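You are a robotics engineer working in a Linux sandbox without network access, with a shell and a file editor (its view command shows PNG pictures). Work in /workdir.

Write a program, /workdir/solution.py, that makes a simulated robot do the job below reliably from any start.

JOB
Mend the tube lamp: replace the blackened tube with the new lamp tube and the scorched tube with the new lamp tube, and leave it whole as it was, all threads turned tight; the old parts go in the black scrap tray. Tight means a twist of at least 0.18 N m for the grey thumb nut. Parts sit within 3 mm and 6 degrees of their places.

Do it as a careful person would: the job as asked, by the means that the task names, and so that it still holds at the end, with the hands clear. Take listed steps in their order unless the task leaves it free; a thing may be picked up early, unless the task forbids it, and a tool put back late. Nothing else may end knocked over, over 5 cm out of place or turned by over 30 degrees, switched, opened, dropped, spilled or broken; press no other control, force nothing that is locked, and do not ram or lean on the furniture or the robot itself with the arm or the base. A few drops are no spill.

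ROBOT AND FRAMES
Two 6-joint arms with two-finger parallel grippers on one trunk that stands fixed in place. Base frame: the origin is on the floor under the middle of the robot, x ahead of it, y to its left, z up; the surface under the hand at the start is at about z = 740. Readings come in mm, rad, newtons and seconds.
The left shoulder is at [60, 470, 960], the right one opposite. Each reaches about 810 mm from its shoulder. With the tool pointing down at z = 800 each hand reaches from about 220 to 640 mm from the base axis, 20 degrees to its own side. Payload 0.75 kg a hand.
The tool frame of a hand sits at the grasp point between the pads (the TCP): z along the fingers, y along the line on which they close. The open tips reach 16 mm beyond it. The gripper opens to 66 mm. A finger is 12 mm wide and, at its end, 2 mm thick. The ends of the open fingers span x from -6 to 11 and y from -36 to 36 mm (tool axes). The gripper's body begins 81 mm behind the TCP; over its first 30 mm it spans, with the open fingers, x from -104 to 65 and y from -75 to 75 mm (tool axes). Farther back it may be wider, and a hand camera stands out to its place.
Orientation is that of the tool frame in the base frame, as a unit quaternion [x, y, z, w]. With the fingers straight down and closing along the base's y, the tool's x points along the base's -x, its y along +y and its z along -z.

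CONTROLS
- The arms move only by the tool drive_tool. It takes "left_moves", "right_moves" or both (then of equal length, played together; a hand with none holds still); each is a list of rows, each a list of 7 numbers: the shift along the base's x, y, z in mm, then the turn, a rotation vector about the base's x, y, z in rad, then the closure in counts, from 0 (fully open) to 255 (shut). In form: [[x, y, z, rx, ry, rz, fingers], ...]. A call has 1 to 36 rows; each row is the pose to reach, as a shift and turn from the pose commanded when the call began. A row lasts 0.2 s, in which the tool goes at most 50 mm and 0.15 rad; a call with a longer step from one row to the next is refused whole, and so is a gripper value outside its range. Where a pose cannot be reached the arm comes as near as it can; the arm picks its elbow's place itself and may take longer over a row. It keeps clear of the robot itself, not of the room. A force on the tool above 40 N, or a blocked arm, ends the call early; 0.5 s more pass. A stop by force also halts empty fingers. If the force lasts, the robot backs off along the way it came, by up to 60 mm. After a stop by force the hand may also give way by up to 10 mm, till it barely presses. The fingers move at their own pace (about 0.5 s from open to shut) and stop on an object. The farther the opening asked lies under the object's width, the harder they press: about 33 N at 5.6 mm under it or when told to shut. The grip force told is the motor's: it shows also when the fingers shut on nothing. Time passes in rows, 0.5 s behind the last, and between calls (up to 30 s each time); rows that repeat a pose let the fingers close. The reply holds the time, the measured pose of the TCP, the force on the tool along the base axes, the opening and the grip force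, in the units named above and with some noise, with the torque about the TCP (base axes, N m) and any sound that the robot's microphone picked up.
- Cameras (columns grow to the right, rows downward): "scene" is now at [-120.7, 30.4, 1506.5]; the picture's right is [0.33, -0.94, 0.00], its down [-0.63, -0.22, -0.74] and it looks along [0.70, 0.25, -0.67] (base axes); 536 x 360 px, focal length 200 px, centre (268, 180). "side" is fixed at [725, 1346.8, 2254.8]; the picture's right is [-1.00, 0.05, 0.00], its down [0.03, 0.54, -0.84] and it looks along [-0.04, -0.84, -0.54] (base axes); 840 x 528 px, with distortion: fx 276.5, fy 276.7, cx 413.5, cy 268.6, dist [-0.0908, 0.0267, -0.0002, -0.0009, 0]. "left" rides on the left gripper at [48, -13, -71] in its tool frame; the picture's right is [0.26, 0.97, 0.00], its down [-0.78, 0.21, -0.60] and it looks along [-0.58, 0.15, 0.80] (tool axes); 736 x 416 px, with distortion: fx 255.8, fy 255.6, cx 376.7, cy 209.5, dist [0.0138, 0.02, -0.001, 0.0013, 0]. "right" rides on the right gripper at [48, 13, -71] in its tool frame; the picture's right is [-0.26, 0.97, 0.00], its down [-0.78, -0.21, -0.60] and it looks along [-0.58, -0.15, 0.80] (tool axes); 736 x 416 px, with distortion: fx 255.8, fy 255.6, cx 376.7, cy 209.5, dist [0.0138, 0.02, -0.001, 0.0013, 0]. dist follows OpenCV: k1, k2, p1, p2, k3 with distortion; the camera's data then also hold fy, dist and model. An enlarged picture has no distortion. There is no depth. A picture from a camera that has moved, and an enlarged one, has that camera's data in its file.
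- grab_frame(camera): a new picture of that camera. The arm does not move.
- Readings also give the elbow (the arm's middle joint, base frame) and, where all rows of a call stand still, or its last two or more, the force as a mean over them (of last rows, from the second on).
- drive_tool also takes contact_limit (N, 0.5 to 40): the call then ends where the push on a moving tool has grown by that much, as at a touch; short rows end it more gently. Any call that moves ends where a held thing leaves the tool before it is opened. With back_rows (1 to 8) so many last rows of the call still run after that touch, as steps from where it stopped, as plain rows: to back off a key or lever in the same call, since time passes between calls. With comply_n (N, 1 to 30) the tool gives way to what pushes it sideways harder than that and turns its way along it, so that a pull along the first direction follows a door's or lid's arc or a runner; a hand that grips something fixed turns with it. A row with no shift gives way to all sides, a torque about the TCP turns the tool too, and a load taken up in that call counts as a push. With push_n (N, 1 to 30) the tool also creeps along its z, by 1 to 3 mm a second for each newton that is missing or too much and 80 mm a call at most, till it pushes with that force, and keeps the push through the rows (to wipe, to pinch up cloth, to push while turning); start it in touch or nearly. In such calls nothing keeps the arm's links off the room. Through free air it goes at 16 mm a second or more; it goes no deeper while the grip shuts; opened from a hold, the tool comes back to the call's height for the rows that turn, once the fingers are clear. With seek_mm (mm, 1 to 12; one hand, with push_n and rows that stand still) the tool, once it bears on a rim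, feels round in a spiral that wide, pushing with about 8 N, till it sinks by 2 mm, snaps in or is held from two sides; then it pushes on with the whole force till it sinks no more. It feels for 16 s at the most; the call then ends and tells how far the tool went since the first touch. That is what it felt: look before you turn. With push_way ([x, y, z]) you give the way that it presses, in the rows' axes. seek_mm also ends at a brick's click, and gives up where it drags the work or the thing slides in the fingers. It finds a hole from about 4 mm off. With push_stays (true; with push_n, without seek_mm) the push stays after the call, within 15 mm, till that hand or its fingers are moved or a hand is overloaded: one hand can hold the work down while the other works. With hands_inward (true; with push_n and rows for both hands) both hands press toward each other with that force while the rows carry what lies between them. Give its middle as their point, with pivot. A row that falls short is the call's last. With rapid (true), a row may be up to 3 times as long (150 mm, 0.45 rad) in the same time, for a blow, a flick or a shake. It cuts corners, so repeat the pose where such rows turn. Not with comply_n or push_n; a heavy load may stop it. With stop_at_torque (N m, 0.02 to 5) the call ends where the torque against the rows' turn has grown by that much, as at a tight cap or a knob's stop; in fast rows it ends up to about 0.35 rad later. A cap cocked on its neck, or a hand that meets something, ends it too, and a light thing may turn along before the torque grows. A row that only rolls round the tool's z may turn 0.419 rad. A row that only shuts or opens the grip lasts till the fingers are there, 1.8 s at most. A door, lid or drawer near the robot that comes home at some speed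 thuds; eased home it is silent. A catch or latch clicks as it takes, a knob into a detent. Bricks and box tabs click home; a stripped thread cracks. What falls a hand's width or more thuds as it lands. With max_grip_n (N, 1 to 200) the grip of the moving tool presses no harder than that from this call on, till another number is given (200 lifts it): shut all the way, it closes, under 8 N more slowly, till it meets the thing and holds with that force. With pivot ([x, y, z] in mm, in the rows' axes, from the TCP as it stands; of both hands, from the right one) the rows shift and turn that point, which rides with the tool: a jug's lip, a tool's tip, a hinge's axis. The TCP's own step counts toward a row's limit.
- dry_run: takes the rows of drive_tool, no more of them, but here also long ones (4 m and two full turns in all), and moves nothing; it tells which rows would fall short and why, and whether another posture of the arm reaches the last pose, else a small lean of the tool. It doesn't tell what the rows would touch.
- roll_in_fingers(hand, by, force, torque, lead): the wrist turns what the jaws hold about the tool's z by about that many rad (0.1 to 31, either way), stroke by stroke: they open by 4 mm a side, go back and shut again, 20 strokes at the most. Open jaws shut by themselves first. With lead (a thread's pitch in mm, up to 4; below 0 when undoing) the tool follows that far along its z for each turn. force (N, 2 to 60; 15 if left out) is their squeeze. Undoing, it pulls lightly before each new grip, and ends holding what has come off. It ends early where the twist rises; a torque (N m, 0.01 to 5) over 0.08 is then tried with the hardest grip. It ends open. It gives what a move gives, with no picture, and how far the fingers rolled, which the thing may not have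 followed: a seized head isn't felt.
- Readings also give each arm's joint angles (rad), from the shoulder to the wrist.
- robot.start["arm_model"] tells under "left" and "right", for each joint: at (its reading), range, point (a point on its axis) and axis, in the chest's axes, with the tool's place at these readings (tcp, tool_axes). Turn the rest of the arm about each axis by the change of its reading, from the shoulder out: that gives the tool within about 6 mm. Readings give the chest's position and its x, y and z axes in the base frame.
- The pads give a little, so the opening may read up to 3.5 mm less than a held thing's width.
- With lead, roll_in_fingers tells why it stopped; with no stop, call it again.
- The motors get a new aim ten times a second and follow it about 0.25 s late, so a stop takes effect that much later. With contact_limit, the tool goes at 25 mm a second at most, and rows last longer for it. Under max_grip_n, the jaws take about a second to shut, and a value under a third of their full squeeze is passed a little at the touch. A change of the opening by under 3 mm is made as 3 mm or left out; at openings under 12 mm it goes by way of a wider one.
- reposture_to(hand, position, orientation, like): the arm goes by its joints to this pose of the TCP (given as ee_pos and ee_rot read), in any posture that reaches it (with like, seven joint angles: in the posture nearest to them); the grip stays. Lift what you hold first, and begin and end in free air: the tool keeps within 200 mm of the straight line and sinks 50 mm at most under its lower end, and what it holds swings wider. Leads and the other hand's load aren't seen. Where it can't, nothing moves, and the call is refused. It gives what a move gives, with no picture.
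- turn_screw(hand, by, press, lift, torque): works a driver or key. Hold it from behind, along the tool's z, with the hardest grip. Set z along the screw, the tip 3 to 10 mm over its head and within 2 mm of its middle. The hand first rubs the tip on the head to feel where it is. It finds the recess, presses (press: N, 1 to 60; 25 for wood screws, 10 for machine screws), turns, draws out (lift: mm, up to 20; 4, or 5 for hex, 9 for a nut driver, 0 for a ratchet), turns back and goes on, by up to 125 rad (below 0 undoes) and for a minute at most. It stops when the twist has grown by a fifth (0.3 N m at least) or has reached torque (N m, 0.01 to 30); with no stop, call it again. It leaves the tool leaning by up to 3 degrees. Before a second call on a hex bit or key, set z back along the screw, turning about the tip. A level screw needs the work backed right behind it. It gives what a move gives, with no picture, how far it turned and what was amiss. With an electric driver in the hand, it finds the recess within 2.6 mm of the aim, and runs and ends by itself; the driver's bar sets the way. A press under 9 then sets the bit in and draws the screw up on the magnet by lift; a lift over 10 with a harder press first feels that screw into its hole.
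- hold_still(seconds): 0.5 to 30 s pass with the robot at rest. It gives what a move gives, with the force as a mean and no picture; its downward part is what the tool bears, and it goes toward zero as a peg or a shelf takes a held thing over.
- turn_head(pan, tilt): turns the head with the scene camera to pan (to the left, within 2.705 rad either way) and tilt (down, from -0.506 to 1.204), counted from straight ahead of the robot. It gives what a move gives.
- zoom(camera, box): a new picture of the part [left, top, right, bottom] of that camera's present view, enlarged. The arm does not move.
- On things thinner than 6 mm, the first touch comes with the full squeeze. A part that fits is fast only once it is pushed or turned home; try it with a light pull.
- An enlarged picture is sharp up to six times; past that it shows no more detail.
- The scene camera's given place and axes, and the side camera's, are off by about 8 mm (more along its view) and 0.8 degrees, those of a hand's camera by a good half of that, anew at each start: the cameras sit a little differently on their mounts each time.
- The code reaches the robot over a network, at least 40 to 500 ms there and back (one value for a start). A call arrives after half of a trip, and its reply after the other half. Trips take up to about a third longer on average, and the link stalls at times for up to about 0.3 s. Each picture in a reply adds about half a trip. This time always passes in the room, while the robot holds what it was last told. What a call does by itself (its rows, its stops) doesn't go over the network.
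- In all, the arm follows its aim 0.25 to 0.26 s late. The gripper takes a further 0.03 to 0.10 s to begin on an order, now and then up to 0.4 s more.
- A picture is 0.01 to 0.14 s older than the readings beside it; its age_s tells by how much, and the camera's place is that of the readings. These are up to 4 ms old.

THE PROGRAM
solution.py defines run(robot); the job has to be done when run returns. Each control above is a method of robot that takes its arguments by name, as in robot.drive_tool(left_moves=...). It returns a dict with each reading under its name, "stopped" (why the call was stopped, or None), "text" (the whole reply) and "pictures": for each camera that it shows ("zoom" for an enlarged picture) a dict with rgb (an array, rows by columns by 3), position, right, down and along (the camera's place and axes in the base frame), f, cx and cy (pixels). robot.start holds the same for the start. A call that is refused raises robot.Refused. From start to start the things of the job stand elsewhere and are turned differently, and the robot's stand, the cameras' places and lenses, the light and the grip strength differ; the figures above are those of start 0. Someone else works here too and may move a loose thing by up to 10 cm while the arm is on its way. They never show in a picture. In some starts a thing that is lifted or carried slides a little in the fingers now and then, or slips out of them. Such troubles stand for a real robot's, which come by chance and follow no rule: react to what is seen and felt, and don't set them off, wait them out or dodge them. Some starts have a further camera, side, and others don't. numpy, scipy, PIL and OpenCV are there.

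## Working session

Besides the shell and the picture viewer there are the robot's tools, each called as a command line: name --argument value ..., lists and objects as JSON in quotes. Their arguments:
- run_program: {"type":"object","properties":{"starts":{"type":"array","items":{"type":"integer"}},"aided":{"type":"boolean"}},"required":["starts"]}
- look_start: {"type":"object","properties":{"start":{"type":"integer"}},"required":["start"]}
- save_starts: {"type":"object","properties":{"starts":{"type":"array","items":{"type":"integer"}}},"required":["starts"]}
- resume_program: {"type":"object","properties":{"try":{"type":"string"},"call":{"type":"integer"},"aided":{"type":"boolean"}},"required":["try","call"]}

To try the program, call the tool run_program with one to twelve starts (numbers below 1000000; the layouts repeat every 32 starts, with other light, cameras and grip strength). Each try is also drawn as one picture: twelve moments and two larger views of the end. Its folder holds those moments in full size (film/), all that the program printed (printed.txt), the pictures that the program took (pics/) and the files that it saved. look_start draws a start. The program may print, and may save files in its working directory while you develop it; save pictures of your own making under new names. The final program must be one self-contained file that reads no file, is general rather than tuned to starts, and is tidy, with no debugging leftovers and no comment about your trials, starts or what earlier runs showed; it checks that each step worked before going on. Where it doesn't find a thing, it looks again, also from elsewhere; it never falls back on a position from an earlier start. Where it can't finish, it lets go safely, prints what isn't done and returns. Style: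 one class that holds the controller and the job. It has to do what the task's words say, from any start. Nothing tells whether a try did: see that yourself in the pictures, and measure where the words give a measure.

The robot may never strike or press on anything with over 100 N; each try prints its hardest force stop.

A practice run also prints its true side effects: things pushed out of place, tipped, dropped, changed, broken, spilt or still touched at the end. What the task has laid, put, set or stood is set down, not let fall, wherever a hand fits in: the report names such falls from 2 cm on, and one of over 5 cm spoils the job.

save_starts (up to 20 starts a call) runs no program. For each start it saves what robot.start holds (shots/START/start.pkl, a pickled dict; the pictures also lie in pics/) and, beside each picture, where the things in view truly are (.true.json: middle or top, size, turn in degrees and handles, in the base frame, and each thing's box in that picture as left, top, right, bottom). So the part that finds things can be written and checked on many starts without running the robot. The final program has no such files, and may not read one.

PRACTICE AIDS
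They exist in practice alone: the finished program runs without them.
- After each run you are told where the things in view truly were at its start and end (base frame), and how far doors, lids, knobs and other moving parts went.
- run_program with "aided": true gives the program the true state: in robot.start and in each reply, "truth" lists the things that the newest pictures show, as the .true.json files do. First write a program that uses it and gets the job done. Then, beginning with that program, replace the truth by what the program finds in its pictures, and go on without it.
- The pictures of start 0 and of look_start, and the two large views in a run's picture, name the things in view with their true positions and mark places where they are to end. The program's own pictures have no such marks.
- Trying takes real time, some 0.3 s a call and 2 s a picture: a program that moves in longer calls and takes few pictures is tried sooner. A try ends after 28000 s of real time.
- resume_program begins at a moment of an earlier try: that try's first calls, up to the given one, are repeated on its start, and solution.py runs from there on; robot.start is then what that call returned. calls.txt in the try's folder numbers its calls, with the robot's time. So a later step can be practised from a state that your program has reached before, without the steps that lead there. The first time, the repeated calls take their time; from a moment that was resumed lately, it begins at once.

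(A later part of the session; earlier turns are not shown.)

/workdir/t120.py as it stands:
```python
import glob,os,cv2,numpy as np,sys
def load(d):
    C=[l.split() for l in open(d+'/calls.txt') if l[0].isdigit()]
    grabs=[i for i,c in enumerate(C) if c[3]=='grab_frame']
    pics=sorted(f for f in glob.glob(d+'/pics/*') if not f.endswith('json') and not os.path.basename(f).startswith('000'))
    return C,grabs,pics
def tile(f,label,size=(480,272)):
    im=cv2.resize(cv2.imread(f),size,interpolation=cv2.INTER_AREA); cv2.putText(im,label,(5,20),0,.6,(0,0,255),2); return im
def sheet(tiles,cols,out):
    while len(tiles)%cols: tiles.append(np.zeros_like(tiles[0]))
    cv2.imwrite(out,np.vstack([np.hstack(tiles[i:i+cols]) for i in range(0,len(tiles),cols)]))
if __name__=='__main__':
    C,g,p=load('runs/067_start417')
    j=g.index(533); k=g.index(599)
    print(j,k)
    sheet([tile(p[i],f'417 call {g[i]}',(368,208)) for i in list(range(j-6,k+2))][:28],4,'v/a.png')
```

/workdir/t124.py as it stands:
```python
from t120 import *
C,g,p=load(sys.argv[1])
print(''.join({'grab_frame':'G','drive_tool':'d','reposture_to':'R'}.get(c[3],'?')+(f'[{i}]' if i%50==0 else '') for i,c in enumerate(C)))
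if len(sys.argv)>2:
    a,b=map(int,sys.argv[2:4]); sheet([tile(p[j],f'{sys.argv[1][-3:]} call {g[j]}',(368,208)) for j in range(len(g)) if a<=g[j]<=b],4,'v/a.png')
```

View /workdir/v/a.png

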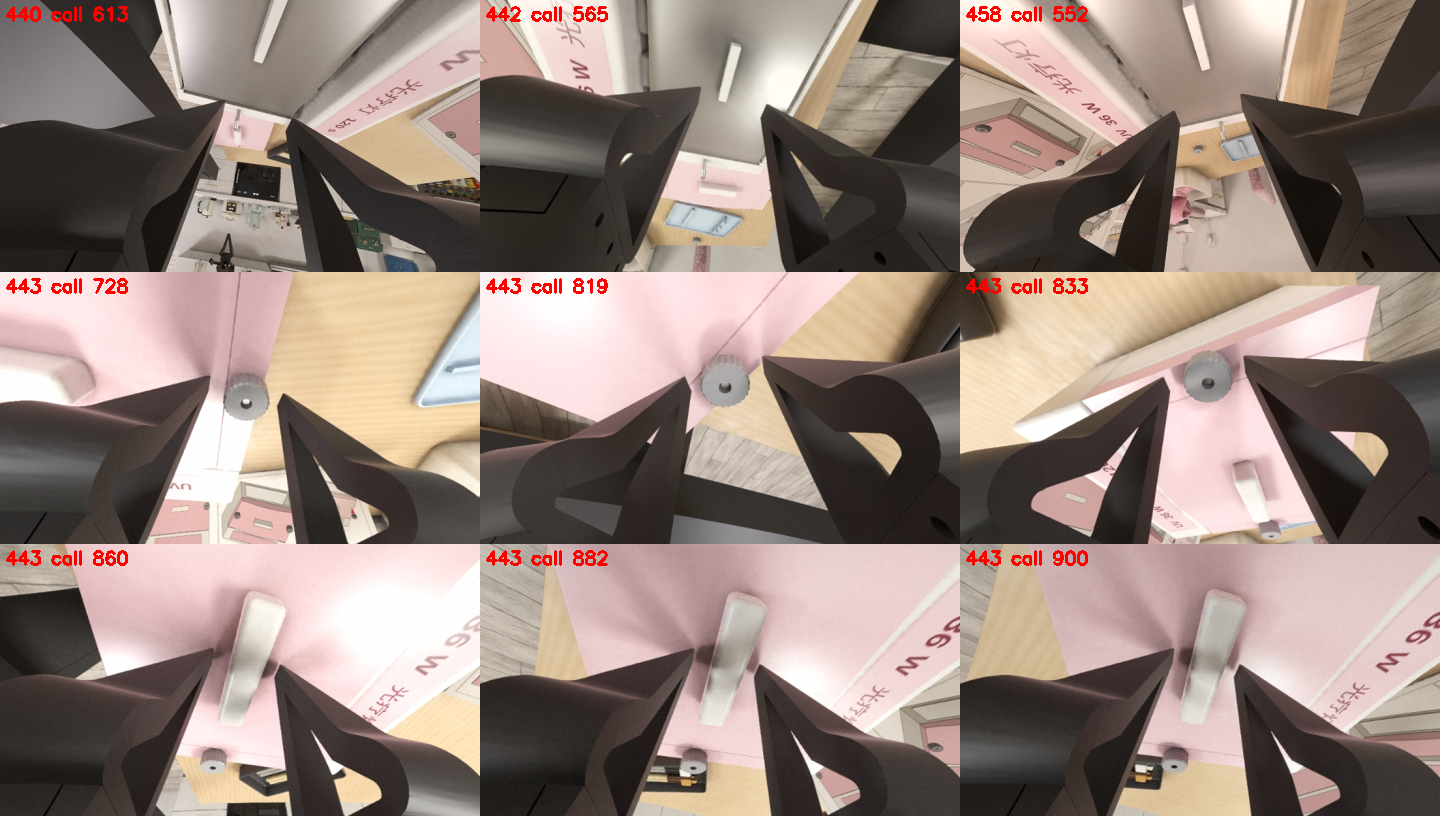

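View /workdir/runs/070_start443/film.png

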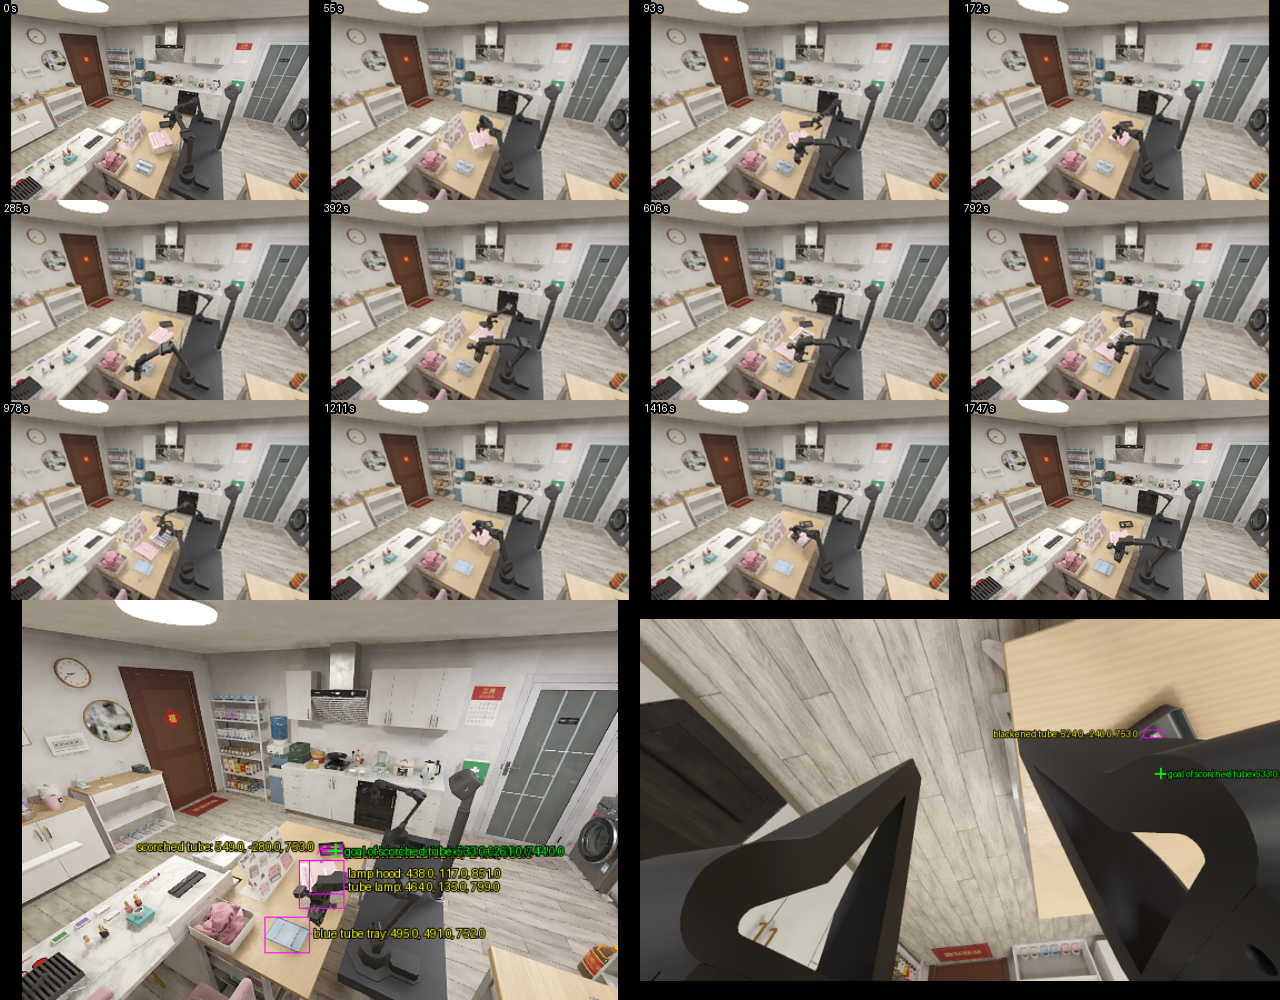

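```bash
cd /workdir && python3 t124.py runs/070_start441 | cut -c200-380; python3 t124.py runs/070_start459 | cut -c200-380; cat > t126.py <<'E'
from t120 import *
T=[]
for s,a,b in ((441,255,305),(459,232,282)):
    C,g,p=load(f'runs/070_start{s}')
    r=[tile(p[j],f'{s} call {g[j]}',(368,208)) for j in range(len(g)) if a<=g[j]<=b][:12]
    T+=r+[np.zeros_like(r[0])]*(12-len(r))
sheet(T,4,'v/a.png')
E
python3 t126.py; cmp solution.py final_v3.py && echo "solution.py = tested build"; grep -c "^class " solution.py; grep -n "^import\|^from" solution.py; grep -n -i "truth\|pickle\|#D\|imwrite\| open(" solution.py | wc -l
```

```text
GdddddGddddGddddGdd[200]dGdddGddddGdddGddddGdGddddGddddddddddGdGdGddGddGdd[250]dddddddGdGdGddGddGdddddddddGGdddGdGdddddddddGdGdGd[300]ddddGGdddddddddGdGdGddddddGdGdGdddddddddGdddGdG
ddddGdGdddGdddddddd[200]GdGdGddGdGddddddddGdGdGdddGdGddddddddGGdddGdGddddd[250]ddddGdGdGdddddGGddddddddddGdGdGddddddGdGdGdddddddG[300]dddGdGdGddddGdddGdGddddddddGdGGdGGddGGdGGdGGdGG
solution.py = tested build
1
9:from functools import partial
10:from itertools import product
11:from types import SimpleNamespace as Record
13:import cv2
14:import numpy as np
15:from scipy.optimize import least_squares
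16:from scipy.spatial import KDTree
17:from scipy.spatial.transform import Rotation
0
```

View /workdir/v/a.png

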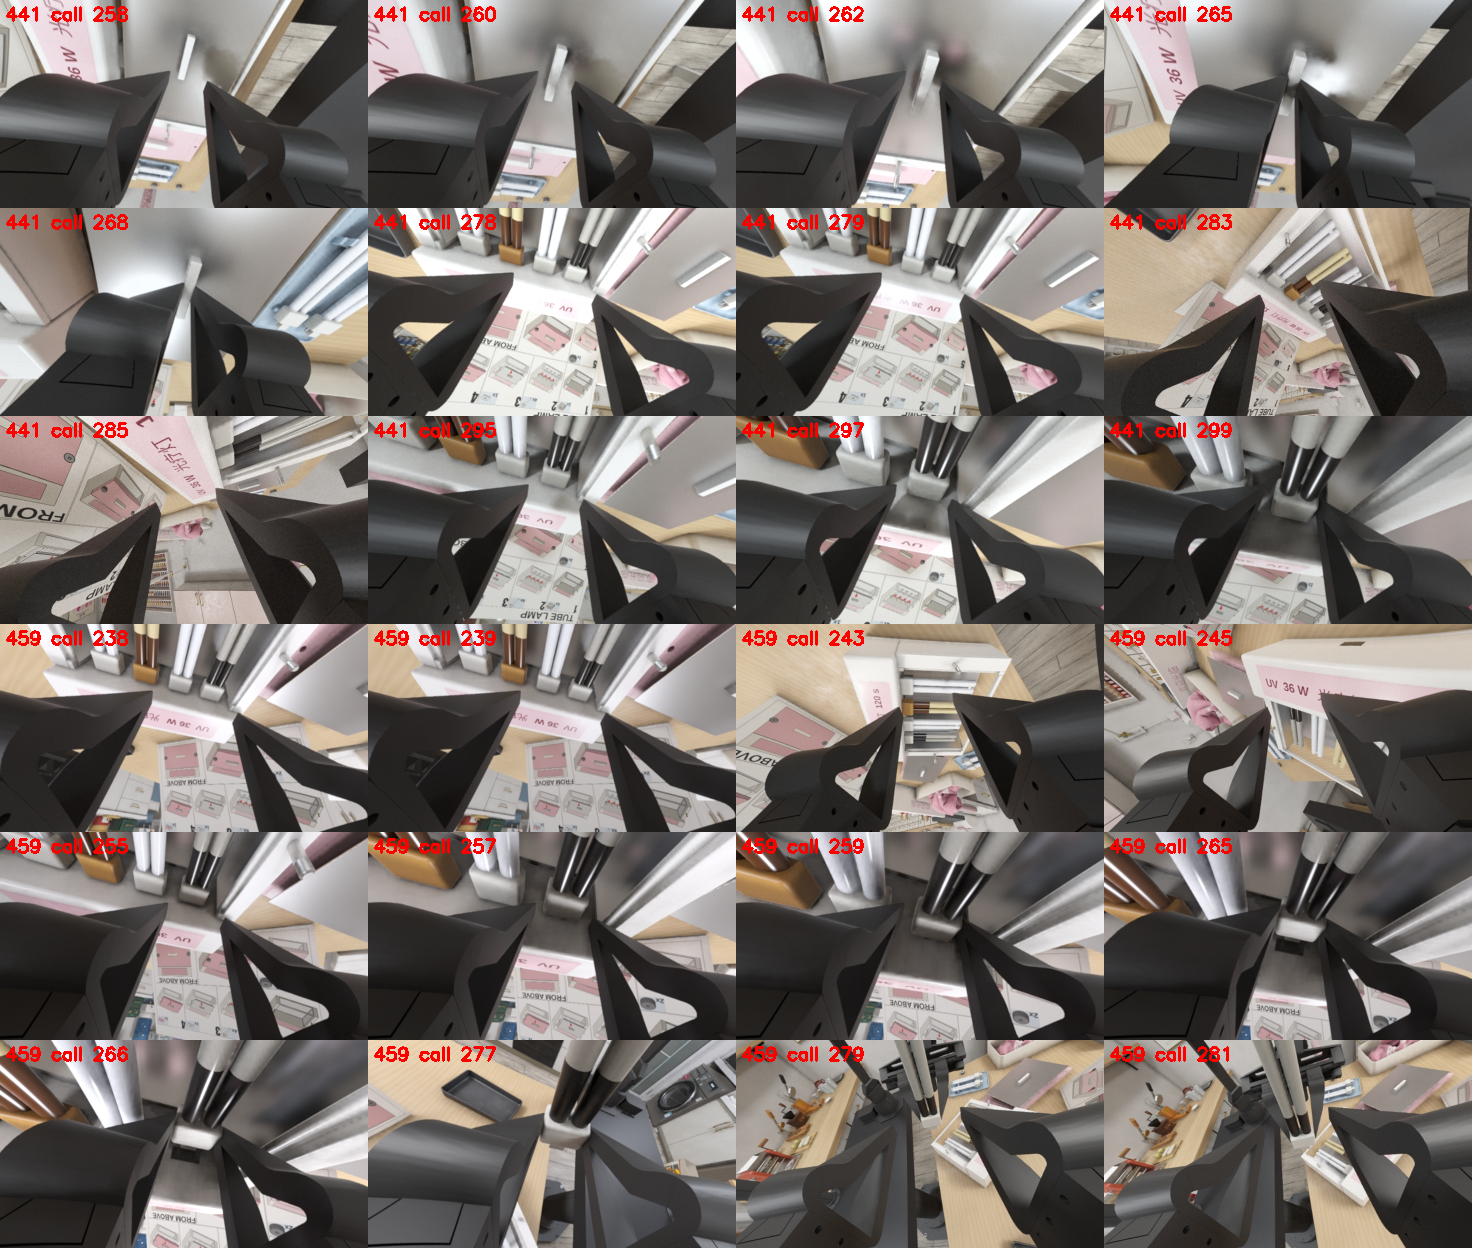

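```bash
cd /workdir && cat > t126.py <<'E'
from t120 import *
T=[]
for s,c in ((441,578),(459,541)):
    C,g,p=load(f'runs/070_start{s}'); k=g.index(c)
    T+=[tile(p[j],f'{s} call {g[j]}',(368,208)) for j in range(k-12,k)]
sheet(T,4,'v/a.png')
E
python3 t126.py
```

```text
(no output)
```

View /workdir/v/a.png

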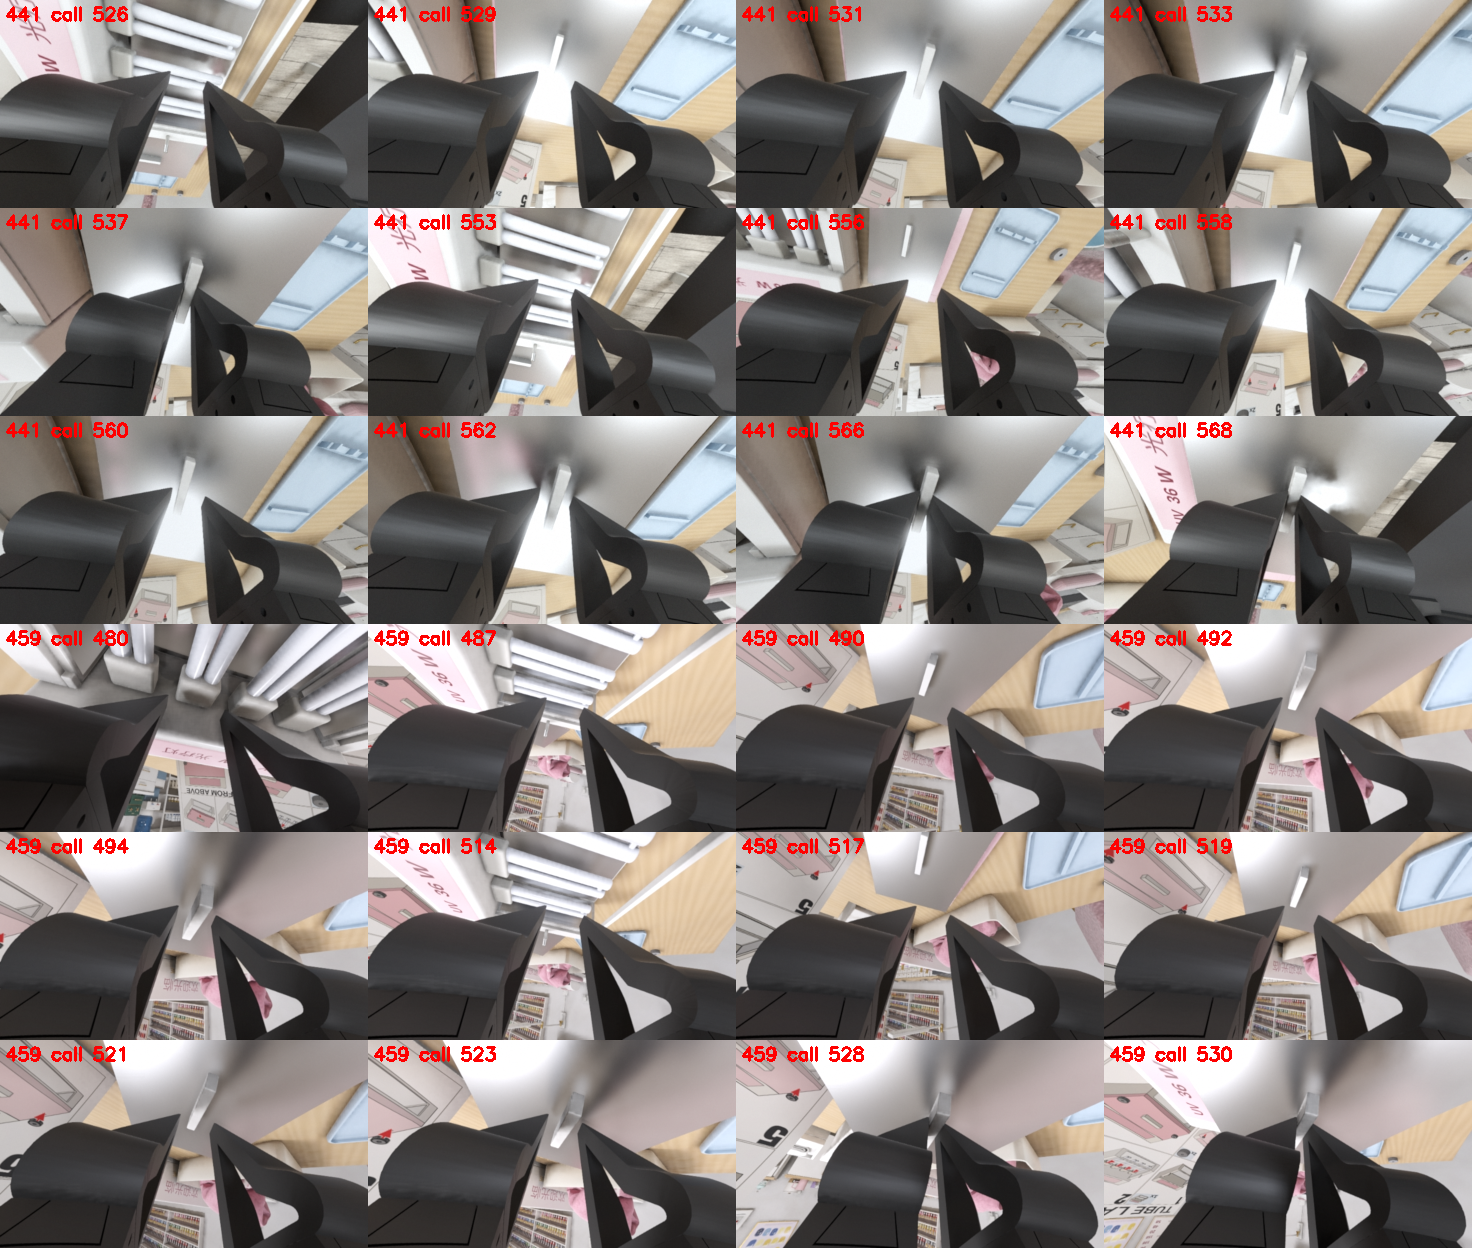

